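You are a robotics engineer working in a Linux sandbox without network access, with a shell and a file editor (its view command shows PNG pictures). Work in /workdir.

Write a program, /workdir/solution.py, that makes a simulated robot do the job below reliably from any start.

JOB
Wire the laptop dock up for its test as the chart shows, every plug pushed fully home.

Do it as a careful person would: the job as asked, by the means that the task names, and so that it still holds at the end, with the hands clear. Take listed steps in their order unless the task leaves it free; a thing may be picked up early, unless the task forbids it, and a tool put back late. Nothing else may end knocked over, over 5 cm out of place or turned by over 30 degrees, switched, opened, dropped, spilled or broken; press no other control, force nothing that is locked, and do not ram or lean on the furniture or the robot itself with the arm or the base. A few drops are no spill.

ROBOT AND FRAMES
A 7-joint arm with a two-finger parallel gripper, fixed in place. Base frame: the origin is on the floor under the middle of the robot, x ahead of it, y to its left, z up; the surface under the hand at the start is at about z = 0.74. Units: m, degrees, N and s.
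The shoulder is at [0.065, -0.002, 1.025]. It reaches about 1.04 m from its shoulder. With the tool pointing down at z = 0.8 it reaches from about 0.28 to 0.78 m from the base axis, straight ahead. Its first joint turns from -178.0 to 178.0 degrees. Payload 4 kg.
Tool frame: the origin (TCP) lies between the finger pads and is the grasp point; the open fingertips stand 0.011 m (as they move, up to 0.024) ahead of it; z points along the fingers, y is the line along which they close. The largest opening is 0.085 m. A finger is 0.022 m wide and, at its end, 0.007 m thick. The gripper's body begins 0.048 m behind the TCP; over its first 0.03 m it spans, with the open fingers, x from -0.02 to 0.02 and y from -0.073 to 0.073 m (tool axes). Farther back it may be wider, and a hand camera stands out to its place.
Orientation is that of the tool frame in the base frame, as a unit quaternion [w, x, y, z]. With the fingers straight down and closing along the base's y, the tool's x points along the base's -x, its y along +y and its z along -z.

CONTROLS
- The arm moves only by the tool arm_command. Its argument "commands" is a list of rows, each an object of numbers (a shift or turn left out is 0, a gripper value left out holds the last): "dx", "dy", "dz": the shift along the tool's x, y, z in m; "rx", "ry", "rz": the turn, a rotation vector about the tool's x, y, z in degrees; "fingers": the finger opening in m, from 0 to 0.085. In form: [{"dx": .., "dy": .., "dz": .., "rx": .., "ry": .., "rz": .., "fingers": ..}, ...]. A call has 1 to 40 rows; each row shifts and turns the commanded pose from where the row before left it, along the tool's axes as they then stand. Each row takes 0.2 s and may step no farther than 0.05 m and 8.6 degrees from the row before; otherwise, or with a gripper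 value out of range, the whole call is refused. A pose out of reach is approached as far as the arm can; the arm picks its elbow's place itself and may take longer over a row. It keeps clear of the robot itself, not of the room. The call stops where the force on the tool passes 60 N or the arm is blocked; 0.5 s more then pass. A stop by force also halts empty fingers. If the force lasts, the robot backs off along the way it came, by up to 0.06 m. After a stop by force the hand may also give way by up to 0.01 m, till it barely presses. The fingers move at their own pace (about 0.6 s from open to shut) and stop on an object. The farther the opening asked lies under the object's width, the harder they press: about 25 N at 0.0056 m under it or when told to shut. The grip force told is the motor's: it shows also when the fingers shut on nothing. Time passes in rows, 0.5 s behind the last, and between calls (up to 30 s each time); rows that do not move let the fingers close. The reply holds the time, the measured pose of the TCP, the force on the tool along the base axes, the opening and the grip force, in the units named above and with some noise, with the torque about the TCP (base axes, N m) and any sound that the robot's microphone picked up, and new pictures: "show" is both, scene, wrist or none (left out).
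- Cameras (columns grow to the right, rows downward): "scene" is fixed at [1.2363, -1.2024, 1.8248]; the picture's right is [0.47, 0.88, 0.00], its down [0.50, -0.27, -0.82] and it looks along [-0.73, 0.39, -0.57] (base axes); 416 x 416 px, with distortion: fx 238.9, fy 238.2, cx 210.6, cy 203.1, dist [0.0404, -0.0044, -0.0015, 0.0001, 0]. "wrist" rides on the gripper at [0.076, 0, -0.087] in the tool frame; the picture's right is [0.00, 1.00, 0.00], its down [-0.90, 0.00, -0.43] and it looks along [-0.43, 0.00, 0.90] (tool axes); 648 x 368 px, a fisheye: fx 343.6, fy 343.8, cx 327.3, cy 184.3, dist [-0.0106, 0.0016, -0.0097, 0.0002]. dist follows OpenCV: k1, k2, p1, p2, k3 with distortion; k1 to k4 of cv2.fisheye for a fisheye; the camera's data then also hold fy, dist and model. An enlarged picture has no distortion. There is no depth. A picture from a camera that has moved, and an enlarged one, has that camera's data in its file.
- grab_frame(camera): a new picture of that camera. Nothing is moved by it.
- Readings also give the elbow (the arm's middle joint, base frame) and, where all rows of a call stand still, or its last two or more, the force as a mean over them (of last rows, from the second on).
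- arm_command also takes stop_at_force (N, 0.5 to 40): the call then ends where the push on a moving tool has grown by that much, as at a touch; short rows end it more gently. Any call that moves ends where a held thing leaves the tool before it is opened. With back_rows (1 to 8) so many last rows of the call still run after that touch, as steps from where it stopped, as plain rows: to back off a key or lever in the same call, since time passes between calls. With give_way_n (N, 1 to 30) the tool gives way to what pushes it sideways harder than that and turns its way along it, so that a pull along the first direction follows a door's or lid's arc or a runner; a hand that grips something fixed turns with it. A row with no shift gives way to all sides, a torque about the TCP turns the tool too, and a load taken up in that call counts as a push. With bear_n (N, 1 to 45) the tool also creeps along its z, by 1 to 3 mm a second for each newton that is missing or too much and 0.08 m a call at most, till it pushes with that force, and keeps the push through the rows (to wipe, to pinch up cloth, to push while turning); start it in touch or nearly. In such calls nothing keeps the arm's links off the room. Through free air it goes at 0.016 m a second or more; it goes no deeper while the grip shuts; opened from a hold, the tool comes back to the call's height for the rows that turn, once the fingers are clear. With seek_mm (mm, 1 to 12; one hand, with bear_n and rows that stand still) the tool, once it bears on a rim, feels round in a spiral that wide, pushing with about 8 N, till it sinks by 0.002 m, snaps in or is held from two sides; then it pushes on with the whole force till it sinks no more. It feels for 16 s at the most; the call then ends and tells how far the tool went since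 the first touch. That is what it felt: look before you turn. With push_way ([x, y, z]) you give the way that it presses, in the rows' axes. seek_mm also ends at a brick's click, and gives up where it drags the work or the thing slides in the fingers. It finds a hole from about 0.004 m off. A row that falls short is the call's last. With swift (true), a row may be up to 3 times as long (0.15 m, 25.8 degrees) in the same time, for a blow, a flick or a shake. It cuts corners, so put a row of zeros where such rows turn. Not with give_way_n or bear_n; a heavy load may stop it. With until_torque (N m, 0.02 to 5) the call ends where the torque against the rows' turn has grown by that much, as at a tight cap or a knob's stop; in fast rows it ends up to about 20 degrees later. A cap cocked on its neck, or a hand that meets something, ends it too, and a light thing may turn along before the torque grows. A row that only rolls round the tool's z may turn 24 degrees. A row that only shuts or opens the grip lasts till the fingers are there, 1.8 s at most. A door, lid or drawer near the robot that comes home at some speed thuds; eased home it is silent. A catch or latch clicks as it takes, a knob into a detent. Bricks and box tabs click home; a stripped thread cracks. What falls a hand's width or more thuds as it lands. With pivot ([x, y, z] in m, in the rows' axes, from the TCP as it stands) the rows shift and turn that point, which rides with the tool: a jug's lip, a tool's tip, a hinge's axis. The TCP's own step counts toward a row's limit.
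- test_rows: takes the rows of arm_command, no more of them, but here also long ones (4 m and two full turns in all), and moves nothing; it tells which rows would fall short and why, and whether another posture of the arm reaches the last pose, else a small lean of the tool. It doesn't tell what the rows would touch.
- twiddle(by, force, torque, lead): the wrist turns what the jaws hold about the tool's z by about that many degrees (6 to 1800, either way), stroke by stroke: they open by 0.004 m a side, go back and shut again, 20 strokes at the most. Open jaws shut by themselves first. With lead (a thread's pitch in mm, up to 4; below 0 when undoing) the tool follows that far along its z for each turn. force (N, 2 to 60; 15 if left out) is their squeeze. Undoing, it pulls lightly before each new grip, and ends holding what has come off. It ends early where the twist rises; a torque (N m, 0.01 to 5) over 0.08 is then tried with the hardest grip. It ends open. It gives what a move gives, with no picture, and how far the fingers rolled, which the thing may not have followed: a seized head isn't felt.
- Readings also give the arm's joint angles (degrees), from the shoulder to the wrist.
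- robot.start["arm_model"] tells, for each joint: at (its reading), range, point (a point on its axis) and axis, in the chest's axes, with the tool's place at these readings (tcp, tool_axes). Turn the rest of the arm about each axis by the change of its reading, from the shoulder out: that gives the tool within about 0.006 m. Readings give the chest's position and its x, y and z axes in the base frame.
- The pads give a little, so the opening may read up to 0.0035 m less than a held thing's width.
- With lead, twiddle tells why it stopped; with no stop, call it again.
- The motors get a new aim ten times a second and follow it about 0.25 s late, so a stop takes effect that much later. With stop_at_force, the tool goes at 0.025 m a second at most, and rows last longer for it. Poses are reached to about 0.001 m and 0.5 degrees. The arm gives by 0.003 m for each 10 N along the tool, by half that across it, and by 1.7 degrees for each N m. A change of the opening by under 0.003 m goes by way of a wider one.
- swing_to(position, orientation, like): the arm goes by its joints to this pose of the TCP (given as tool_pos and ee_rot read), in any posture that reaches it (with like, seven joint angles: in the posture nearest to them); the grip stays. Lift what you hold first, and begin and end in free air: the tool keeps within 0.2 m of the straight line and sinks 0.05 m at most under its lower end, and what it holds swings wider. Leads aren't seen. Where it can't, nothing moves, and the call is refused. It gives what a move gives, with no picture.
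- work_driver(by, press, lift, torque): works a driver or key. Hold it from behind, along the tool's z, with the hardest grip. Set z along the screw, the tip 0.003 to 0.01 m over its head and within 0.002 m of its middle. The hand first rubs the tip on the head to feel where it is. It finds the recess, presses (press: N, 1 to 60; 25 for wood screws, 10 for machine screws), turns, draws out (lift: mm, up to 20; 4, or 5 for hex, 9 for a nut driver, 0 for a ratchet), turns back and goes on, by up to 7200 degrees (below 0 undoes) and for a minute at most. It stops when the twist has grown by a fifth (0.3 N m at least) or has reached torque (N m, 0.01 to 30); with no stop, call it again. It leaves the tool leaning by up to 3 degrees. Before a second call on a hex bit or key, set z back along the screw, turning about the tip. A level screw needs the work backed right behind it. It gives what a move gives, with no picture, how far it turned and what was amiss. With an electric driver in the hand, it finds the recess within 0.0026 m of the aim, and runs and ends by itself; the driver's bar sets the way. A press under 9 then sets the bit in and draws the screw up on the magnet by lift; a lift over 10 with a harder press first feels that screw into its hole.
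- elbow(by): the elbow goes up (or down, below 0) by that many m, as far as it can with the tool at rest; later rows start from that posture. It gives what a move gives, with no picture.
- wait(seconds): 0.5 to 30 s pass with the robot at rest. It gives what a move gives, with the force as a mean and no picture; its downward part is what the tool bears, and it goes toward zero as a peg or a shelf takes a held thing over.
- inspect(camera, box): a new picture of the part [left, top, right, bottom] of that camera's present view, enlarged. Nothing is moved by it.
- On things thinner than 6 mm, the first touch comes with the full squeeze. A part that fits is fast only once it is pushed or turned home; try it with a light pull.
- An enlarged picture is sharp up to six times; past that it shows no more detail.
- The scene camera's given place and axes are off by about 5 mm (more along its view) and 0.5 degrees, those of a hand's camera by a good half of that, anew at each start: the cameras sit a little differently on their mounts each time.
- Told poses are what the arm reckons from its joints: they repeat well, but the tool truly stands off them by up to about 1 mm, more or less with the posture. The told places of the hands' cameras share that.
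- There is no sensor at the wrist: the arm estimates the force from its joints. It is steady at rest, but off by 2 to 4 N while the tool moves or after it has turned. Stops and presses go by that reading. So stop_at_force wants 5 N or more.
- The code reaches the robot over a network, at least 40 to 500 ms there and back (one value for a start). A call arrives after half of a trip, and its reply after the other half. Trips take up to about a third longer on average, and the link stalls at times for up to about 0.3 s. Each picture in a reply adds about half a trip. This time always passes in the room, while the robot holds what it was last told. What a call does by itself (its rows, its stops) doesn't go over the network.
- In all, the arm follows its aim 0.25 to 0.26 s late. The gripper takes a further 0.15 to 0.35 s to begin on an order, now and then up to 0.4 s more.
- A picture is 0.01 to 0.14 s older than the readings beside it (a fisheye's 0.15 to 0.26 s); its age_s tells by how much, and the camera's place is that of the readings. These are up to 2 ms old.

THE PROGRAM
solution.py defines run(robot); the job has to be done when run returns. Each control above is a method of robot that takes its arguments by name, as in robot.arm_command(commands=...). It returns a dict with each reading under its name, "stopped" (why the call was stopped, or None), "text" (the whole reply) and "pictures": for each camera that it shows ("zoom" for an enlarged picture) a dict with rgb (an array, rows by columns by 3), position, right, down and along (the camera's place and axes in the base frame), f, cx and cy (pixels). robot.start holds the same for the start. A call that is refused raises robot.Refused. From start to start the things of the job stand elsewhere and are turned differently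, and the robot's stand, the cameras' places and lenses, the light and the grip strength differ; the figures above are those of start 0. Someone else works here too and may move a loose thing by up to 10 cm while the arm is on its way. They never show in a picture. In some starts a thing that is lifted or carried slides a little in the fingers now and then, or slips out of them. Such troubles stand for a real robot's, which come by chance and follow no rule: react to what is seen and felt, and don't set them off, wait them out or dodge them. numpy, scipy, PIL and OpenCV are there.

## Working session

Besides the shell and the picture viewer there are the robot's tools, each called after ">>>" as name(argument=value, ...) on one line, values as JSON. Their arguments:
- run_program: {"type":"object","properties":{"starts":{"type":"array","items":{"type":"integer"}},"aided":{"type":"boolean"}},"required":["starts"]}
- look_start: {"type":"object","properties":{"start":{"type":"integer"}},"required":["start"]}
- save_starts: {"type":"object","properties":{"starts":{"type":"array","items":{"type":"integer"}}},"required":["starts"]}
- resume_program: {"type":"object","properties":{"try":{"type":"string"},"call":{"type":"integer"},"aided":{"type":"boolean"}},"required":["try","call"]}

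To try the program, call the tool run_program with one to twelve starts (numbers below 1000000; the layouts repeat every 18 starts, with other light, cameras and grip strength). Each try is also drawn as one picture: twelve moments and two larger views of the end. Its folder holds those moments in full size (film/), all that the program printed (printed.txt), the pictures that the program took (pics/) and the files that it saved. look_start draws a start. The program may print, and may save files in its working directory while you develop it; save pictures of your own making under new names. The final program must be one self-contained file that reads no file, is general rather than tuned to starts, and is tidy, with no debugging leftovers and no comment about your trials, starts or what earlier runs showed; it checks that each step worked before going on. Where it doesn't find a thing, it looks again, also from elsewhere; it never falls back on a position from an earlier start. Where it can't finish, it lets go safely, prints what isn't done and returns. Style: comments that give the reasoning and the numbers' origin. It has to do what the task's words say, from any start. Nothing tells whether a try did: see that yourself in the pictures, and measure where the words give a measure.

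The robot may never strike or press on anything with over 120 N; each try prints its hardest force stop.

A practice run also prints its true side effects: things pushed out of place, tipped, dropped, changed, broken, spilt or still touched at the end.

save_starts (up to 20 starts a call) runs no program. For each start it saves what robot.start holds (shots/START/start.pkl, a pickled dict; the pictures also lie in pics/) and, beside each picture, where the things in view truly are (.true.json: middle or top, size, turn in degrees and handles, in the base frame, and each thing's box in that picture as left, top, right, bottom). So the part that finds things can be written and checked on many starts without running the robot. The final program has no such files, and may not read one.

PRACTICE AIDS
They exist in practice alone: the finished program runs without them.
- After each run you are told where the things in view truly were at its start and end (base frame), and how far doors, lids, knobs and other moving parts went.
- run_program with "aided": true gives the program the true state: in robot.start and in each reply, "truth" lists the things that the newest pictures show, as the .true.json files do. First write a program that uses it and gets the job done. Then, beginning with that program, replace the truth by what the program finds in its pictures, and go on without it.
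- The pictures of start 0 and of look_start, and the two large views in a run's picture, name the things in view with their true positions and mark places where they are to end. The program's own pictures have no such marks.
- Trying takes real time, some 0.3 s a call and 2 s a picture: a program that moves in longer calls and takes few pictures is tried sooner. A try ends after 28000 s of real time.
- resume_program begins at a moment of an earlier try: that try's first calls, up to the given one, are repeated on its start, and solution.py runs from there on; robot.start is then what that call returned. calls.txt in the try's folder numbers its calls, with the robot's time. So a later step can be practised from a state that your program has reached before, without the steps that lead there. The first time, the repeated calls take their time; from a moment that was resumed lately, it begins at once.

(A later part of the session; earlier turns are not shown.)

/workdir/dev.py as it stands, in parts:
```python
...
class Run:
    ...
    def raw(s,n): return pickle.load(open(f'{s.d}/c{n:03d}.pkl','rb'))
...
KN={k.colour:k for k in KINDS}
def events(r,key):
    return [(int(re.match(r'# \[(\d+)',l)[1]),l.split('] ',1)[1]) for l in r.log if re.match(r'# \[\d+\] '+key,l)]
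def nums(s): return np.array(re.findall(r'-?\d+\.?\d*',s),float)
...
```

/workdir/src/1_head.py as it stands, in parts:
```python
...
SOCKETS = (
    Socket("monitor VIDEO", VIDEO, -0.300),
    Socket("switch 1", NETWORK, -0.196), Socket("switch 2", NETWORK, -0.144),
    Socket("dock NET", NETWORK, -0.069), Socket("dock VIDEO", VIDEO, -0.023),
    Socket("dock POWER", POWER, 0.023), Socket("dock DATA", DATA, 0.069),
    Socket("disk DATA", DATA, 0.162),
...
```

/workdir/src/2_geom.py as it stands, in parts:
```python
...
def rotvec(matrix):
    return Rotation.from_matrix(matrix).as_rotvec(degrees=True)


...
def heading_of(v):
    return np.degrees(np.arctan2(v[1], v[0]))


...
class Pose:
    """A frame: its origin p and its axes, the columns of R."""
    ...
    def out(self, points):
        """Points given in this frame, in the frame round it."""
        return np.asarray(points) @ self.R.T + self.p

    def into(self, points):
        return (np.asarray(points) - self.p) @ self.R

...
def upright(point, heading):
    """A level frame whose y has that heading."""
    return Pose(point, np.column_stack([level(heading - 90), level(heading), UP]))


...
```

View /workdir/v/a.png

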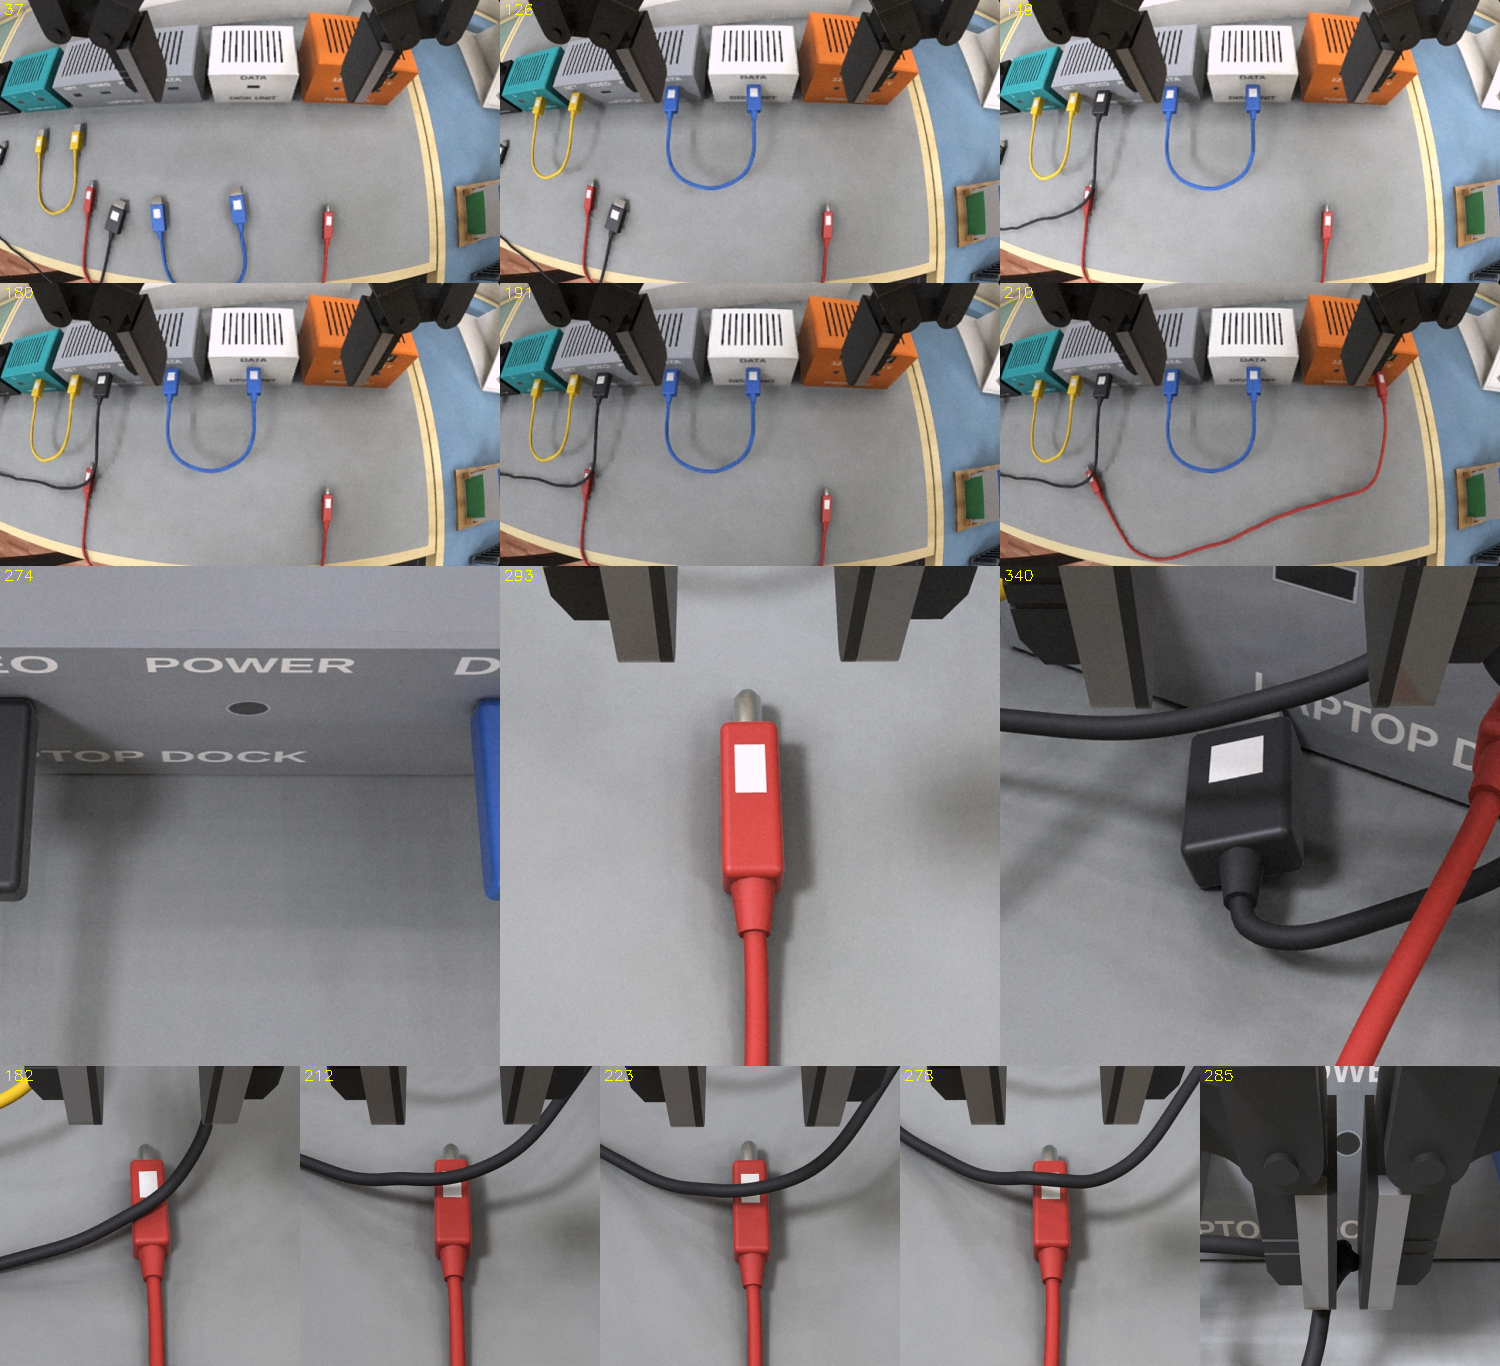

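```bash
cd /workdir && cat > t7.py <<'EOF'
from dev import *
def true_row(r):
    P=[];Q=[]
    for n,l in events(r,'seat')[-8:]:
        for t in r.raw(n).get('truth',[]):
            if 'plug' in t['name'] and t['centre'][2]>0.78:
                k=KN[t['name'].split()[0]]; x=r.row.into(t['centre'])[0]; s=min(SOCKETS,key=lambda s:abs(s.x-x))
                P.append(t['centre']); Q.append([s.x,(k.tip-k.body-0.009)/2,0.042])
    R=upright([0,0,0],45*round(heading_of(r.row.R[:,1])/45)); p=np.mean(np.array(P)-R.out(Q),0); p[2]=0.74
    return Pose(p,R.R)
if __name__=='__main__':
  for d in sorted(glob.glob('runs/009*')):
    r=Run(d); T=true_row(r)
    c=nums(events(r,'calib')[-1][1])
    H=np.array([nums(l)[:4] for n,l in events(r,'hold')])
    P=np.array([nums(l)[1:4]-[0,1000*(nums(l)[0]-0.008),0] for n,l in events(r,'push') if 'snap' in l])
    W=sorted({float(m[1]) for l in r.log if (m:=re.search(r'gripper_width: ([\d.]+); finger_force: [12]\d',l))}); ff=max(float(m[1]) for l in r.log if (m:=re.search(r'finger_force: ([\d.]+)',l)))
    print(d[-2:],'row',(T.into(r.row.p)*1000).round(1),round(rotvec(T.R.T@r.row.R)[2],2),'n',c[0],'res',(c[-2:]*1000).round(1),'hold',np.median(H,0).round(1),'home x',np.abs(P[:,0]).max().round(1),'y',P[:,1].min().round(1),P[:,1].max().round(1),'z',P[:,2].min().round(1),P[:,2].max().round(1),W[0],W[-1],ff)
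EOF
python3 t7.py
```

```text
t1 row [-0.8 -0.8  0.5] 0.08 n 24.0 res [1.9 0.2] hold [-1.5 -0.3  0.3 -1.3] home x 0.5 y -0.3 1.5 z -0.3 0.9 0.0108 0.02 25.5Traceback (most recent call last):
  File "/workdir/t7.py", line 18, in <module>
    print(d[-2:],'row',(T.into(r.row.p)*1000).round(1),round(rotvec(T.R.T@r.row.R)[2],2),'n',c[0],'res',(c[-2:]*1000).round(1),'hold',np.median(H,0).round(1),'home x',np.abs(P[:,0]).max().round(1),'y',P[:,1].min().round(1),P[:,1].max().round(1),'z',P[:,2].min().round(1),P[:,2].max().round(1),W[0],W[-1],ff)
                                                                                                                                                                                                                                                                                                     ~^^^
IndexError: list index out of range
```

```bash
cd /workdir && sed -i 's/finger_force: \[12\]\\d/finger_force: \\d\\d/' t7.py && python3 t7.py; grep -h 'swing_to' runs/009_start6/log.txt | sed 's/.*tool_pos/p/; s/ee_rot.*joint angles//; s/; joints.*//' | cut -c1-150 | sed -n '14,34p'; grep -h 'joint angles' runs/009_start10/log.txt | sed -n '3,22p' | sed 's/ arm_command.*tool_pos/p/; s/ swing_to.*tool_pos/S/; s/ee_rot.*joint angles//; s/; joints.*//' | cut -c1-120
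```

```text
t1 row [-0.8 -0.8  0.5] 0.08 n 24.0 res [1.9 0.2] hold [-1.5 -0.3  0.3 -1.3] home x 0.5 y -0.3 1.5 z -0.3 0.9 0.0108 0.02 25.5
10 row [ 0.4 -1.6 -1.6] 0.07 n 24.0 res [1.3 0.3] hold [ 1.9 -0.6  0.2 -0.9] home x 0.8 y -3.3 0.6 z -0.3 2.0 0.0109 0.02 44.5
11 row [ 0.4 -0.8 -0.3] -0.19 n 24.0 res [0.4 0.1] hold [-0.3 -0.7  0.3 -0.2] home x 0.4 y -0.7 1.0 z -0.7 0.6 0.0108 0.0199 26.4
12 row [-0.2 -0.3  0.6] 0.02 n 24.0 res [0.4 0.1] hold [-0.4 -0.7  0.5 -0.5] home x 0.3 y -0.6 2.7 z -1.5 0.7 0.0107 0.02 30.5
13 row [-0.2 -0.4 -0.3] 0.0 n 24.0 res [0.5 0.1] hold [-0.1 -0.8  0.4 -1.1] home x 0.7 y -0.8 0.1 z 0.0 0.9 0.0108 0.02 40.4
t2 row [-0.6 -0.9 -0.3] 0.13 n 24.0 res [0.2 0.1] hold [ 0.3 -0.6  0.6 -0.6] home x 0.4 y -1.0 1.6 z -0.5 1.2 0.0108 0.02 42.3
t3 row [ 0.5 -1.3 -1. ] -0.1 n 24.0 res [0.9 0.1] hold [ 0.1 -0.5  0.6 -1.4] home x 0.6 y -0.5 2.7 z -1.1 0.7 0.0109 0.0199 28.7
t4 row [-0.8 -0.3 -1.9] 0.06 n 24.0 res [0.3 0. ] hold [-0.4 -0.2  0.6 -1. ] home x 2.6 y -0.3 1.6 z -1.1 0.9 0.0048 0.02 21.7
t5 row [ 0.6 -0.9 -0.8] -0.06 n 24.0 res [0.4 0.1] hold [ 0.4 -1.1  0.  -1. ] home x 1.0 y -0.8 0.1 z -0.3 0.6 0.0109 0.0198 37.6
t6 row [-1.1  0.2 -3. ] 0.12 n 24.0 res [1.7 0.1] hold [-0.1 -1.2 -0.3 -1.2] home x 0.4 y -1.2 0.6 z -0.2 1.1 0.0108 0.0199 33.5
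t7 row [-0.8 -0.3 -0.2] 0.13 n 24.0 res [0.5 0.2] hold [-0.4 -0.2  0.5 -0.8] home x 0.8 y -0.6 0.8 z -0.6 0.8 0.0108 0.02 44.5
t8 row [ 0.1 -0.8  0.1] -0.07 n 24.0 res [0.3 0.1] hold [ 0.3 -1.4  0.1 -0.8] home x 0.8 y -1.2 -0.5 z -0.2 0.4 0.0107 0.02 37.4
p: [0.5624, 0.2458, 0.9973]; : [47.6, 48.8, 53.3, 53.5, -32.0, 98.1, -141.7]
p: [0.3846, 0.4232, 0.9972]; : [67.0, 33.9, 26.8, 71.2, -15.0, 78.3, -83.0]
p: [0.3684, 0.4393, 0.9972]; : [54.7, 33.2, -0.1, 69.7, 0.0, 77.1, -5.4]
p: [0.3524, 0.4557, 0.997]; : [42.4, 36.9, -28.6, 67.8, 16.8, 79.3, 71.4]
p: [0.3358, 0.4719, 0.9969]; : [38.6, 49.9, -53.3, 54.7, 33.3, 96.6, 145.5]
p: [0.3927, 0.4146, 0.9976]; : [35.5, 35.7, -29.1, 70.0, 16.7, 78.5, 72.7]
p: [0.4492, 0.3587, 0.9973]; : [42.4, 32.3, -0.3, 71.2, 0.3, 76.7, 2.1]
p: [0.5061, 0.3024, 0.9974]; : [49.5, 34.8, 29.1, 70.1, -16.7, 79.0, -68.3]
p: [0.5621, 0.2455, 0.9966]; : [47.5, 48.6, 53.1, 53.8, -32.2, 97.8, -141.6]
p: [0.3478, 0.4591, 0.9968]; : [71.8, 35.2, 26.4, 68.9, -15.2, 79.4, -86.5]
p: [0.3476, 0.4592, 0.9966]; : [52.7, 34.6, -9.5, 68.0, 5.4, 77.9, -8.2]
p: [0.3473, 0.4598, 0.997]; : [35.6, 41.2, -46.3, 67.3, 28.8, 82.6, 68.2]
p: [0.3471, 0.4604, 0.9965]; : [28.3, 52.3, -74.1, 66.5, 49.4, 92.7, 134.8]
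p: [0.3926, 0.4152, 0.9966]; : [27.9, 40.2, -46.6, 69.5, 28.2, 81.7, 67.9]
p: [0.4497, 0.3592, 0.9967]; : [36.1, 32.9, -11.7, 71.2, 6.6, 76.5, -0.6]
p: [0.5066, 0.3018, 0.9969]; : [46.6, 34.2, 23.3, 70.0, -13.1, 78.2, -70.5]
p: [0.5628, 0.246, 0.9969]; : [47.7, 48.7, 53.4, 53.7, -32.2, 97.8, -141.7]
p: [0.5062, 0.3025, 0.9978]; : [49.5, 35.0, 28.8, 69.7, -16.2, 79.3, -68.6]
p: [0.4495, 0.3588, 0.9973]; : [42.0, 32.4, -1.1, 71.1, 0.8, 76.8, 2.2]
p: [0.3926, 0.4153, 0.9969]; : [35.4, 35.9, -29.8, 69.9, 17.2, 78.5, 72.8]
p: [0.3361, 0.4722, 0.9968]; : [38.8, 50.1, -53.3, 54.3, 33.4, 96.9, 145.6]
4p: [0.4365, -0.0043, 1.11]; : [-69.5, 33.0, -110.1, 97.3, 40.9, 83.4, 138.5]
5S: [0.3856, 0.1854, 1.1097]; : [-39.9, 32.5, -110.1, 97.6, 40.3, 82.9, 138.4]
7p: [0.4046, 0.2995, 0.9055]; : [-10.6, 34.3, -68.9, 128.3, 89.6, 31.4, 101.3]
9p: [0.4304, 0.3329, 0.8728]; : [-7.1, 52.7, -71.9, 132.8, 124.2, 49.7, 76.9]
11p: [0.4921, 0.3954, 0.9183]; : [16.1, 59.7, -69.1, 64.6, 53.9, 86.2, 151.2]
13p: [0.417, 0.3186, 1.0012]; : [3.3, 46.6, -78.5, 81.4, 45.6, 87.3, 146.0]
14S: [0.4581, 0.2787, 1.0011]; : [2.8, 37.9, -58.8, 79.5, 32.3, 80.4, 86.4]
15S: [0.4987, 0.2382, 1.001]; : [7.0, 32.7, -37.0, 76.9, 19.4, 76.8, 23.2]
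16S: [0.5401, 0.1974, 1.0008]; : [13.4, 31.7, -15.5, 73.1, 8.4, 76.3, -43.0]
17S: [0.5815, 0.1576, 1.0013]; : [1.9, 29.3, -2.7, 80.8, -24.3, 65.7, -94.6]
18p: [0.6254, 0.2019, 0.8996]; : [5.4, 41.5, -4.6, 78.9, -24.6, 54.3, -94.6]
20p: [0.4893, 0.3369, 0.8999]; : [23.9, 31.5, -5.1, 98.5, -26.7, 38.0, -108.5]
22p: [0.4441, 0.2911, 1.001]; : [22.3, 16.6, -2.9, 100.8, -24.2, 50.9, -111.6]
23S: [0.4303, 0.3054, 1.0007]; : [28.7, 26.6, -16.6, 81.7, 7.6, 72.9, -69.6]
24S: [0.4163, 0.3184, 1.0009]; : [17.5, 30.5, -39.8, 81.5, 19.7, 75.1, -7.7]
25S: [0.4028, 0.3325, 1.0003]; : [10.3, 37.7, -61.0, 81.3, 32.9, 80.1, 50.8]
26S: [0.3885, 0.3468, 1.0003]; : [8.5, 35.4, -77.4, 102.0, 61.4, 72.6, 87.3]
27p: [0.4336, 0.3923, 0.8995]; : [18.0, 48.1, -65.3, 99.8, 74.4, 66.8, 80.7]
29p: [0.2996, 0.516, 0.8983]; : [41.1, 52.0, -64.3, 91.2, 74.4, 73.5, 76.0]
31p: [0.4344, 0.3405, 1.1129]; : [-30.1, 37.0, -108.0, 115.5, 80.4, 49.3, 115.0]
```

```bash
cd /workdir && ls && wc -l src/*.py && cat src/1_head.py src/2_geom.py src/3_view.py
```

```text
__pycache__
build.sh
dev.py
dev_tail.py
e1.py
e2.py
e3.py
e4.py
exp1.py
exp2.py
exp3.py
lg.sh
lib0.py
meas.py
meas2.py
mont.py
pics
pv.py
runs
shots
solution.py
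src
st.py
start0
sub.py
t1.py
t2.py
t3.py
t4.py
t5.py
t6.py
t7.py
v
vw.py
   64 src/1_head.py
  121 src/2_geom.py
  117 src/3_view.py
  205 src/4_arm.py
  142 src/5_bench.py
  217 src/6_plugs.py
  130 src/7_survey.py
   70 src/8_grips.py
  299 src/9_job.py
   88 src/a_geom.py
  167 src/c_arm0.py
 1620 total
"""Wire the laptop dock as its chart shows.

The hand camera finds the row of devices, is calibrated on the row's sockets and
reads the chart. Then, plug by plug: look the bench over, choose a plug that lies
free, fit its shape to close pictures, pick it up, measure it in the fingers, line
it up with its socket and push it home. At the end every seat is looked at again.

Units are m, degrees and N. The row's frame has x to the right along the devices,
y into them and z up; its origin is on the bench under the middle of the dock's
face. A plug's frame has y toward its tip and z toward its white label; its origin
is the middle of the body's front, which meets the socket's mouth when it is home.
"""
from collections import Counter, namedtuple
from functools import lru_cache
from itertools import product

import cv2
import numpy as np
from numpy.lib.stride_tricks import sliding_window_view
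from scipy import ndimage
from scipy.optimize import least_squares
from scipy.spatial.transform import Rotation

UP = np.array([0.0, 0.0, 1.0])
BENCH_Z = 0.74  # from the task; measured anew on the sockets

# The equipment's sizes, measured in enlarged pictures. A plug is a box with rounded
# edges, a metal tip ahead, a conical boot behind and a label half as wide as itself.
Kind = namedtuple("Kind", "colour use width height body tip hole")
NETWORK = Kind("yellow", "network", 0.015, 0.013, 0.026, 0.013, (0.0129, 0.0091))
VIDEO = Kind("black", "video", 0.020, 0.011, 0.032, 0.009, (0.0151, 0.0057))
POWER = Kind("red", "power", 0.011, 0.011, 0.032, 0.009, (0.0067, 0.0067))
DATA = Kind("blue", "data", 0.016, 0.010, 0.032, 0.009, (0.0132, 0.0057))
KINDS = (NETWORK, DATA, VIDEO, POWER)
ROUNDING = 0.0015
BOOT_LENGTH, BOOT_RADII, LEAD_RADIUS = 0.009, (0.0040, 0.0028), 0.002
LABEL_SPAN, LABEL_RISE = (-0.016, -0.006), 0.0002

Socket = namedtuple("Socket", "name kind x")
SOCKETS = (
    Socket("monitor VIDEO", VIDEO, -0.300),
    Socket("switch 1", NETWORK, -0.196), Socket("switch 2", NETWORK, -0.144),
    Socket("dock NET", NETWORK, -0.069), Socket("dock VIDEO", VIDEO, -0.023),
    Socket("dock POWER", POWER, 0.023), Socket("dock DATA", DATA, 0.069),
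    Socket("disk DATA", DATA, 0.162),
    Socket("supply 12 V", POWER, 0.260), Socket("supply 19 V", POWER, 0.316),
)
SOCKET_HEIGHT = 0.0418
# What stands on the bench, as boxes (least and most x, y, z in the row's frame):
# the low devices, the power supply, the monitor's screen and the chart.
FIXTURES = np.array([
    [[-0.362, 0.0, -0.1], [0.215, 0.08, 0.072]],
    [[0.225, 0.0, -0.1], [0.350, 0.08, 0.092]],
    [[-0.362, 0.035, -0.1], [-0.236, 0.08, 0.170]],
    [[-0.300, 0.095, -0.1], [0.300, 0.30, 0.360]],
])
MAT = np.array([[-0.41, -0.245], [0.41, 0.0]])  # the bench in front of the devices
OPEN = 0.085


class Trouble(Exception):
    """A step did not work; the text says which."""


# ---------------------------------------------------------------- geometry

def turn(rotvec_deg):
    return Rotation.from_rotvec(rotvec_deg, degrees=True).as_matrix()


def rotvec(matrix):
    return Rotation.from_matrix(matrix).as_rotvec(degrees=True)


def unit(v):
    return v / (np.linalg.norm(v, axis=-1, keepdims=True) + 1e-12)


def level(heading):
    """The level unit vector with that heading."""
    return np.array([np.cos(np.radians(heading)), np.sin(np.radians(heading)), 0.0])


def heading_of(v):
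    return np.degrees(np.arctan2(v[1], v[0]))


def wrap(angle):
    return (angle + 180.0) % 360.0 - 180.0


class Pose:
    """A frame: its origin p and its axes, the columns of R."""

    def __init__(self, p, R):
        self.p, self.R = np.array(p, float), np.array(R, float)

    def __mul__(self, other):
        return Pose(self.p + self.R @ other.p, self.R @ other.R)

    def inverse(self):
        return Pose(-self.R.T @ self.p, self.R.T)

    def out(self, points):
        """Points given in this frame, in the frame round it."""
        return np.asarray(points) @ self.R.T + self.p

    def into(self, points):
        return (np.asarray(points) - self.p) @ self.R

    def shifted(self, by):
        return Pose(self.p + by, self.R)

    def toward(self, other, share):
        return Pose(self.p + share * (other.p - self.p),
                    self.R @ turn(share * rotvec(self.R.T @ other.R)))

    def gap(self, other):
        """Distance (m) and angle (degrees) to another pose."""
        return np.linalg.norm(other.p - self.p), np.linalg.norm(rotvec(self.R.T @ other.R))


def tool_axes(heading, lean):
    """Fingers down and leaning toward the heading, the camera behind them."""
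    ahead, s, c = level(heading), np.sin(np.radians(lean)), np.cos(np.radians(lean))
    x, z = -ahead * c - UP * s, ahead * s - UP * c
    return np.column_stack([x, np.cross(z, x), z])


def lean_of(tool):
    return -np.degrees(np.arcsin(tool.R[2, 0]))


def tool_pose(reply):
    w, x, y, z = reply["ee_rot"]
    return Pose(reply["tool_pos"], Rotation.from_quat([x, y, z, w]).as_matrix())


def camera_pose(picture):
    axes = np.column_stack([picture["right"], picture["down"], picture["along"]])
    return Pose(picture["position"], Rotation.from_matrix(axes).as_matrix())


def upright(point, heading):
    """A level frame whose y has that heading."""
    return Pose(point, np.column_stack([level(heading - 90), level(heading), UP]))


def grid(box, step):
    """Points that fill a box, given as its least and its most corner."""
    lines = [np.linspace(a, b, int(np.ceil(abs(b - a) / step)) + 1) for a, b in zip(*box)]
    return np.stack(np.meshgrid(*lines), -1).reshape(-1, len(lines))


def box_distance(points, box):
    return np.linalg.norm(points - np.clip(points, box[0], box[1]), axis=-1)


def fingertip(opening):
    """How far the fingertips stand ahead of the TCP: 0.011 open, 0.024 nearly shut.

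    They ride on a parallelogram of 57 mm links that is upright at an opening of 10 mm.
    """
    return 0.0243 - 0.057 + np.sqrt(0.057 ** 2 - (opening / 2 - 0.005) ** 2)


def finger_boxes(opening):
    """Both pads, then the links behind them and the gripper's body, in the tool frame."""
    half, tip = opening / 2, fingertip(opening)
    parts = [(0.011, half, half + 0.0075, tip - 0.038, tip),
             (0.014, half + 0.005, half + 0.026, tip - 0.052, tip - 0.019),
             (0.020, half + 0.005, max(half + 0.032, 0.050), tip - 0.075, tip - 0.038)]
    boxes = [np.sort([[-x, side * inner, back], [x, side * outer, front]], axis=0)
             for x, inner, outer, back, front in parts for side in (1, -1)]
    return boxes + [np.array([[-0.020, -0.073, -0.078], [0.020, 0.073, -0.048]])]


@lru_cache(maxsize=64)
def hand_points(opening):
    """Points all over the hand, with generous boxes for its base and its camera."""
    base = [[-0.042, -0.055, -0.200], [0.042, 0.055, -0.078]]
    camera = [[0.048, -0.030, -0.135], [0.112, 0.030, -0.072]]
    return np.vstack([grid(box, 0.015) for box in finger_boxes(opening) + [base, camera]])


# ---------------------------------------------------------------- pictures

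class View:
    """A picture of the hand camera, with its geometry and its colours."""

    def __init__(self, picture, mount_error, white, opening, mount):
        self.told = camera_pose(picture)
        self.tool = self.told * mount.inverse()
        self.pose = self.told * mount_error
        self.opening = opening
        self.focal = np.array([picture["f"], picture.get("fy", picture["f"])])
        self.centre = np.array([picture["cx"], picture["cy"]])
        self.fisheye = np.array(picture["dist"]) if picture.get("model") == "fisheye" else None
        self.rgb = picture["rgb"].astype(np.float32) / np.float32(white)
        self._layers = {}

    def _bent(self, angle):
        return angle * np.polyval([*self.fisheye[::-1], 1.0], angle ** 2)

    def pixels(self, points):
        c = self.pose.into(points)
        if self.fisheye is None:
            return c[..., :2] / np.maximum(c[..., 2:], 1e-3) * self.focal + self.centre
        r = np.hypot(c[..., 0], c[..., 1]) + 1e-12
        angle = np.minimum(np.arctan2(r, c[..., 2]), 1.3)
        return c[..., :2] * (self._bent(angle) / r)[..., None] * self.focal + self.centre

    def rays(self, pixels):
        xy = (np.asarray(pixels, float) - self.centre) / self.focal
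        if self.fisheye is not None:
            r = np.linalg.norm(xy, axis=-1, keepdims=True) + 1e-12
            angles = np.linspace(0.0, 1.3, 1300)
            xy = xy / r * np.tan(np.interp(r, self._bent(angles), angles))
        return unit(np.concatenate([xy, np.ones_like(xy[..., :1])], -1)) @ self.pose.R.T

    def on_plane(self, pixels, point, normal=UP):
        rays = self.rays(pixels)
        return self.pose.p + rays * ((point - self.pose.p) @ normal / (rays @ normal))[..., None]

    def pixel_size(self, point):
        return np.linalg.norm(point - self.pose.p) / self.focal[0]

    def sample(self, image, points):
        """The image's values where these points (a list or a table) show; 0 outside."""
        uv = self.pixels(points).astype(np.float32)
        table = uv if uv.ndim == 3 else uv[None]
        values = cv2.remap(np.float32(image), table[..., 0], table[..., 1], cv2.INTER_LINEAR)
        return values if uv.ndim == 3 else values[0]

    def _layer(self, name, make):
        if name not in self._layers:
            self._layers[name] = np.float32(make())
        return self._layers[name]

    @property
    def smooth(self):
        return self._layer("smooth", lambda: cv2.GaussianBlur(self.rgb, (0, 0), 0.8))

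    @property
    def log_light(self):
        """Log brightness, so that an edge is as strong in shade as in light."""
        return self._layer("light", lambda: np.log(self.smooth.mean(2) + 10.0))

    @property
    def unhidden(self):
        """1 where the robot's own fingers are not in the way."""
        def make():
            mask = np.ones(self.rgb.shape[:2], np.uint8)
            for box in finger_boxes(self.opening):
                corners = self.pixels(self.tool.out(grid(box, 0.02)))
                cv2.fillConvexPoly(mask, cv2.convexHull(np.int32(corners)), 0)
            return cv2.erode(mask, np.ones((3, 3), np.uint8), iterations=int(self.focal[0] / 150))
        return self._layer("unhidden", make)

    def tint(self, colour):
        """A signal that is higher on this colour than on anything grey."""
        if colour == "black":  # also high on any strong colour, as against white
            return self._layer("tint black", lambda: -self.smooth.min(2))
        weights = {"yellow": (0.0, 1.0, -1.0), "blue": (0.0, -1.0, 1.0), "red": (1.0, -1.0, 0.0)}
        return self._layer("tint " + colour, lambda: self.smooth @ np.float32(weights[colour]))

    def mask(self, colour):
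        """1 where the picture has this colour."""
        def make():
            hue, saturation, value = cv2.split(cv2.cvtColor(self.smooth, cv2.COLOR_RGB2HSV))
            if colour in ("black", "white"):
                # Both are judged against the mat round them, which may lie in shade.
                small = cv2.resize(np.uint8(np.minimum(value, 255)), None, fx=0.125, fy=0.125,
                                   interpolation=cv2.INTER_AREA)
                size = int(np.clip(self.focal[0] / 32, 9, 41))
                around = ndimage.percentile_filter(small, 70, size=size)
                ratio = value / (cv2.resize(around, value.shape[::-1]) + 1.0)
                beyond = 0.80 - ratio if colour == "black" else ratio - 1.05
                return np.clip(beyond / 0.25, 0, 1) * (saturation < 0.4)
            middle, spread, least = HUES[colour]
            return (np.abs(wrap(hue - middle)) < spread) & (saturation > least) & (value > 18)
        return self._layer("mask " + colour, make)


# Hue, its spread and the least saturation of each colour, with the grey mat made neutral.
# The bench's wooden edge has the hue of the yellow lead but is paler.
HUES = {"yellow": (47, 14, 0.55), "red": (0, 12, 0.50), "blue": (218, 18, 0.45),
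        "teal": (178, 24, 0.45), "orange": (24, 11, 0.70)}


def blobs(mask, least):
    """The patches of a mask with at least so many pixels, each as a list of pixels."""
    mask = cv2.morphologyEx(np.uint8(mask), cv2.MORPH_CLOSE, np.ones((5, 5), np.uint8))
    count, labels, stats, _ = cv2.connectedComponentsWithStats(mask)
    return [np.argwhere(labels == k)[:, ::-1] for k in range(1, count) if stats[k, 4] >= least]


def peak_offset(before, at, after):
    """Where a parabola through three neighbouring samples peaks, in samples."""
    return np.clip((after - before) / np.maximum(2 * (2 * at - before - after), 1e-9), -1, 1)
```

```bash
cd /workdir && cat src/4_arm.py src/5_bench.py
```

```text
# ---------------------------------------------------------------- the arm

class Kinematics:
    """The arm's own joint model, used to choose postures.

    With the camera on the robot's side of the hand, the last joint would stand at its
    limit if the elbow were straight up. So the elbow leans to the left or to the right,
    and the side is chosen for each piece of work.
    """

    def __init__(self, start):
        model = start["arm_model"]
        self.chest = Pose(start["chest position"], np.array(start["chest axes"]).T)
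        self.zero, self.range = np.array(model["at"]), np.array(model["range"])
        self.points, self.axes = np.array(model["point"]), unit(np.array(model["axis"]))
        self.tool = Pose(model["tcp"], np.array(model["tool_axes"]).T)
        self.shoulder = self.chest.out(self.points[1])

    def forward(self, joints):
        """The tool's pose, and a point and the axis of each joint."""
        frame, points, axes = self.chest, [], []
        turns = turn(self.axes * (joints - self.zero)[:, None])
        for R, point, axis in zip(turns, self.points, self.axes):
            points.append(frame.out(point))
            axes.append(frame.R @ axis)
            frame = frame * Pose(point - R @ point, R)
        return frame * self.tool, np.array(points), np.array(axes)

    def follow(self, joints, pose):
        """The joints that reach a pose by the least motion, or None."""
        joints = np.array(joints, float)
        for _ in range(40):
            tool, points, axes = self.forward(joints)
            error = np.r_[pose.p - tool.p, np.radians(rotvec(pose.R @ tool.R.T))]
            if np.linalg.norm(error) < 5e-4:
                return joints
            J = np.vstack([np.cross(axes, tool.p - points).T, axes.T])
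            step = np.degrees(J.T @ np.linalg.solve(J @ J.T + 1e-5 * np.eye(6), error))
            joints += step * min(1.0, 12.0 / np.abs(step).max())
        return None

    def room(self, joints, poses):
        """The degrees that stay to the nearest joint limit on the way through poses.

        The elbow's rise over the shoulder counts too (5 mm as one degree), which keeps
        the links well above everything on the benches.
        """
        least = 90.0
        for pose in poses:
            joints = self.follow(joints, pose)
            if joints is None:
                return -90.0
            rise = self.forward(joints)[1][3][2] - self.shoulder[2]
            least = min(least, rise / 0.005,
                        (joints - self.range[:, 0]).min(), (self.range[:, 1] - joints).min())
        return least

    def postures(self, poses):
        """(room, joints) of the postures at the first pose from which all can be reached."""
        bearing = heading_of(poses[0].p - self.shoulder)
        roll = 180 + heading_of(-poses[0].R[:, 0]) - bearing
        found = []
        for out in (-1.4, -1.2, -1.0, -0.7, 0.0, 0.7, 1.0, 1.2, 1.4):
            # A rough posture with the elbow that far out to the left; follow() makes it exact.
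            seed = [bearing + 45 * out, 20 + 28 * out ** 2, 80 * out, 90, -55 * out, 80,
                    wrap(roll + 45 * out)]
            joints = self.follow(seed, poses[0])
            if joints is not None:
                found.append((self.room(wrap(joints), poses), wrap(joints)))
        return [posture for posture in found if posture[0] > 2]


class Arm:
    """Moves in the base frame, and pictures, on top of the robot's controls."""

    def __init__(self, robot):
        self.robot, self.reply = robot, robot.start
        self.kinematics = Kinematics(robot.start)
        self.aim = self.pose  # the commanded pose, from which the next row counts
        self.lens = robot.start["pictures"]["wrist"]
        self.mount = self.pose.inverse() * camera_pose(self.lens)
        self.mount_error = Pose(np.zeros(3), np.eye(3))
        self.white = np.ones(3)
        self.heard = ""

    @property
    def pose(self):
        return tool_pose(self.reply)

    @property
    def joints(self):
        return np.array(self.reply["joint angles"])

    @property
    def opening(self):
        return self.reply["gripper_width"]

    @property
    def force(self):
        return np.array(self.reply.get("mean force", self.reply["contact_force"]))

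    def way(self, poses, step):
        """The poses at the ends of the rows that lead from the aim through poses."""
        way = [self.aim]
        for pose in poses:
            start = way[-1]
            far, angle = start.gap(pose)
            count = int(np.ceil(max(far / step, angle / min(8.0, 500 * step), 1)))
            way += [start.toward(pose, (k + 1) / count) for k in range(count)]
        return way[1:]

    def rows(self, way):
        steps = [a.inverse() * b for a, b in zip([self.aim] + way, way)]
        return [dict(zip(("dx", "dy", "dz", "rx", "ry", "rz"), np.r_[d.p, rotvec(d.R)].tolist()))
                for d in steps]

    def press(self, *poses, step=0.03, fingers=None, rest=0, **options):
        """Move in straight lines; contact is expected. Tells whether the way was finished."""
        way = self.way(poses, step) + [poses[-1]] * rest
        for first in range(0, len(way), 40):
            part = way[first:first + 40]
            rows = self.rows(part)
            if fingers is not None:
                rows[0]["fingers"] = float(np.clip(fingers, 0.0, OPEN))
            self.reply = self.robot.arm_command(commands=rows, **options)
            self.heard += f" {self.reply.get('heard', '')}"
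            if self.reply["stopped"]:
                self.aim = self.pose  # a stop takes the commanded pose back to the tool
                return False
            self.aim = part[-1]
        return True

    def move(self, *poses, **options):
        """Move through free air, and check that the tool has arrived."""
        finished = self.press(*poses, **options)
        far, angle = self.pose.gap(poses[-1])
        if not finished or far > 0.008 or angle > 4:
            raise Trouble(f"the arm fell short ({self.reply['stopped'] or f'by {far:.3f} m'})")
        # In free air the tool scatters round the commanded pose by under 1 mm, so easing the
        # aim toward it removes any drift between the robot's aim and the one kept here.
        self.aim = self.aim.toward(self.pose, 0.25 if far < 0.0015 else 0.7)

    def fingers(self, opening):
        self.press(self.aim, fingers=opening, rest=2)
        return self.opening

    def can_follow(self, poses):
        return self.kinematics.room(self.joints, self.way(poses, 0.08)[::2] + [poses[-1]]) > 7

    def _swing_to(self, pose, joints):
        x, y, z, w = Rotation.from_matrix(pose.R).as_quat().tolist()
        try:
            self.reply = self.robot.swing_to(position=pose.p.tolist(), orientation=[w, x, y, z],
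                                             like=joints.tolist())
        except self.robot.Refused:
            return False
        arrived = self.pose.gap(pose)[0] < 0.004 and not self.reply["stopped"]
        self.aim = pose.toward(self.pose, 0.5) if arrived else self.pose
        return arrived

    def _swing_in_hops(self, pose, joints):
        """Change sides in hops, with the hand upright between them so that it stays in place."""
        start, start_joints = self.pose, self.joints
        for share in (0.25, 0.5, 0.75):
            between = start_joints + share * (joints - start_joints)
            heading = heading_of(-self.kinematics.forward(between)[0].R[:, 0])
            hop = Pose(start.toward(pose, share).p, tool_axes(heading, 0))
            between = self.kinematics.follow(between, hop)
            if between is not None:
                self._swing_to(hop, between)
        return self._swing_to(pose, joints)

    def swing(self, *poses):
        """Go to the first pose, high in free air, in a posture that suits the others too."""
        def merit(posture):  # more than 20 degrees of room is no reason for a long swing
            return min(posture[0], 20) + posture[0] / 10 - np.abs(posture[1] - self.joints).max() / 30
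        for _, joints in sorted(self.kinematics.postures(poses), key=merit, reverse=True)[:4]:
            near = np.abs(joints - self.joints).max() < 120
            if (near and self._swing_to(poses[0], joints)) or self._swing_in_hops(poses[0], joints):
                return
        raise Trouble("the arm finds no posture for the place")

    def looking_at(self, point, heading, lean, distance, back=0.0):
        """The tool pose that shows a point so many degrees back from the camera's axis."""
        R = tool_axes(heading, lean)
        sight = turn([0, back, 0]) @ self.mount.R[:, 2]
        return Pose(point - R @ (self.mount.p + distance * sight), R)

    def _view(self, picture):
        return View(picture, self.mount_error, self.white, self.opening, self.mount)

    def look(self):
        return self._view(self.robot.grab_frame(camera="wrist")["pictures"]["wrist"])

    def zoom(self, point, radius):
        """An enlarged picture of what lies within the radius of a point."""
        wide = self._view(self.lens)
        wide.pose = self.pose * self.mount * self.mount_error
        size = np.array(wide.rgb.shape[1::-1])
        half = int(np.clip(radius / wide.pixel_size(point), size[0] / 12, size[1] / 2 - 1))
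        middle = np.clip(np.round(wide.pixels(point)), half, size - half)
        box = [int(v) for v in (*(middle - half), *(middle + half))]
        return self._view(self.robot.inspect(camera="wrist", box=box)["pictures"]["zoom"])


# ---------------------------------------------------------------- devices and chart

def mouth(row, socket):
    """The pose of a plug that is home in this socket."""
    return row * Pose([socket.x, 0.0, SOCKET_HEIGHT], np.eye(3))


def boxes_of_colour(view, colour):
    """Where boxes of a device's size and of this colour stand, if they are on the bench."""
    places = []
    for blob in blobs(view.mask(colour), 100):
        middle = blob.mean(0)
        if view.rays(middle)[2] < -0.3:
            place = view.on_plane(middle, (BENCH_Z + 0.06) * UP)
            if 0.003 < len(blob) * view.pixel_size(place) ** 2 < 0.025:
                places.append(place)
    return places


def row_guesses(teal, orange):
    """Rough row frames from the teal switch and the orange supply, 0.46 m to its right."""
    for left, right in product(teal, orange):
        heading = heading_of(right - left) + 90
        facing_robot = level(heading) @ unit((left + right) * [1, 1, 0]) > 0.5
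        if abs(np.linalg.norm(right - left) - 0.46) < 0.06 and facing_robot:
            middle = left + 0.37 * (right - left) - 0.02 * level(heading)
            yield upright([middle[0], middle[1], BENCH_Z], heading)


def match_row(view, guess):
    """The row frame near a guess at which all sockets fall on dark spots, or None."""
    value = np.uint8(np.minimum(view.rgb.max(2), 255))
    depth = np.log(cv2.medianBlur(value, 21) + 10.0) - np.log(value + 10.0)
    dark = cv2.GaussianBlur(np.clip(depth, -0.5, 0.5), (0, 0), 1.8)
    # The monitor's socket is black on black, so it is left out.
    spots = np.array([[socket.x, 0.0, SOCKET_HEIGHT] for socket in SOCKETS[1:]])
    shifts = grid([[-0.045, -0.045, -0.012], [0.045, 0.045, 0.012]], 0.002)
    best_score, best = 0.0, None
    for skew in np.arange(-9, 9.1, 0.5):
        row = upright(guess.p, heading_of(guess.R[:, 1]) + skew)
        values = view.sample(dark, row.out(shifts[:, None] + spots))
        scores = values.mean(1) + np.sort(values, 1)[:, :3].mean(1)
        if scores.max() > best_score:
            best_score, best = scores.max(), Pose(row.out(shifts[scores.argmax()]), row.R)
    dbg("match_row", best_score, best and best.p)
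    return best if best_score > 0.35 else None


def find_socket(view, pose, kind, reach):
    """The pixel of the middle of a socket within reach of where it is expected, or None.

    The face is flattened and searched for the step from the dark hole to its pale rim.
    All four sides must show that step.
    """
    step, band = 0.0001, 0.0006
    half = np.array(kind.hole) / 2

    def table(extent):
        return np.meshgrid(*[step * np.arange(-n, n + 1) for n in np.int32(extent / step)])

    x, z = table(half + band)
    beside, above = np.abs(x) - half[0], np.abs(z) - half[1]
    outside = np.hypot(x, z) - half[0] if kind is POWER else np.maximum(beside, above)
    sides = [(beside > above) & (x > 0), (beside > above) & (x < 0),
             (above >= beside) & (z > 0), (above >= beside) & (z < 0)]
    ring = np.sin(np.pi * outside / band) * (np.abs(outside) < band)

    x, z = table(half + band + reach)
    points = pose.out(np.stack([x, 0 * x, z], -1))
    face = view.sample(view.log_light, points)
    steps = []
    for side in sides:
        rim, hole = np.maximum(ring * side, 0), np.maximum(-ring * side, 0)
        steps.append(cv2.filter2D(face, -1, np.float32(rim / rim.sum() - hole / hole.sum())))
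    weakest = np.min(steps, 0)
    score = np.sqrt(np.clip(steps, 0, 1.5)).mean(0) * (np.abs(x) < reach) * (np.abs(z) < reach)
    i, j = np.unravel_index((score * (weakest > 0.04)).argmax(), score.shape)
    if weakest[i, j] < 0.08 or not score[i, j] or view.sample(view.unhidden, points[i, j:j + 1]) < 1:
        return None
    fine = [peak_offset(*score[i, j - 1:j + 2]), 0.0, peak_offset(*score[i - 1:i + 2, j])]
    return view.pixels(points[i, j] + step * pose.R @ fine)


def calibrate(guess, sightings):
    """The row's frame and the camera's mounting error that best explain seen sockets.

    A sighting is (view, socket, pixel). Also gives the typical misfit that is left.
    """
    heading = heading_of(guess.R[:, 1])

    def unpack(v):
        return upright(guess.p + v[:3] / 1000, heading + v[3]), Pose(v[4:7] / 1000, turn(v[7:]))

    def misfits(v):
        row, error = unpack(v)
        out = []
        for view, socket, pixel in sightings:
            view.pose = view.told * error
            place = mouth(row, socket).p
            out.append((view.pixels(place) - pixel) * view.pixel_size(place))
        return np.concatenate(out)

    # A sighting is good to 0.3 mm; the task puts the mount's error at 3 mm and 0.3 degrees.
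    spread = np.array([20, 20, 5, 3, 3, 3, 4, 0.3, 0.3, 0.3])
    fit = least_squares(lambda v: np.r_[misfits(v) / 0.0003, v / spread], np.zeros(10),
                        loss="soft_l1", f_scale=2.0)
    dbg("calib", len(sightings), fit.x, np.abs(misfits(fit.x)).max(), np.median(np.abs(misfits(fit.x))))
    return *unpack(fit.x), np.median(np.abs(misfits(fit.x)))


def read_chart(view, row):
    """The eight sockets that the chart wires up, or None if it cannot be read.

    The chart draws the devices as they stand, and each lead in its own colour. Only
    the switch and the supply offer a choice: the line ends in the left or the right
    half of the device's panel.
    """
    panels = {}
    for colour in ("teal", "orange"):
        high = [blob for blob in blobs(view.mask(colour), 400) if row.into(
            view.on_plane(blob.mean(0), row.out([0, 0.18, 0]), row.R[:, 1]))[2] > 0.13]
        if not high:
            return None
        panels[colour] = max(high, key=len)
    rightward = unit(panels["orange"].mean(0) - panels["teal"].mean(0))
    unused = []
    for colour, kind, device in (("teal", NETWORK, "switch"), ("orange", POWER, "supply")):
        outline = np.zeros(view.rgb.shape[:2], np.uint8)
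        cv2.fillConvexPoly(outline, cv2.convexHull(np.int32(panels[colour])), 1)
        lines = blobs(view.mask(kind.colour) * outline, 20)
        if not lines or (outline > view.unhidden).any():
            return None
        span = panels[colour] @ rightward
        share = (max(lines, key=len).mean(0) @ rightward - span.min()) / np.ptp(span)
        dbg("chart", colour, share, [len(l) for l in lines])
        if not 0.1 < abs(share - 0.5) < 0.4:
            return None
        left, right = [socket for socket in SOCKETS if socket.name.startswith(device)]
        unused.append(left if share > 0.5 else right)
    return [socket for socket in SOCKETS if socket not in unused]
```

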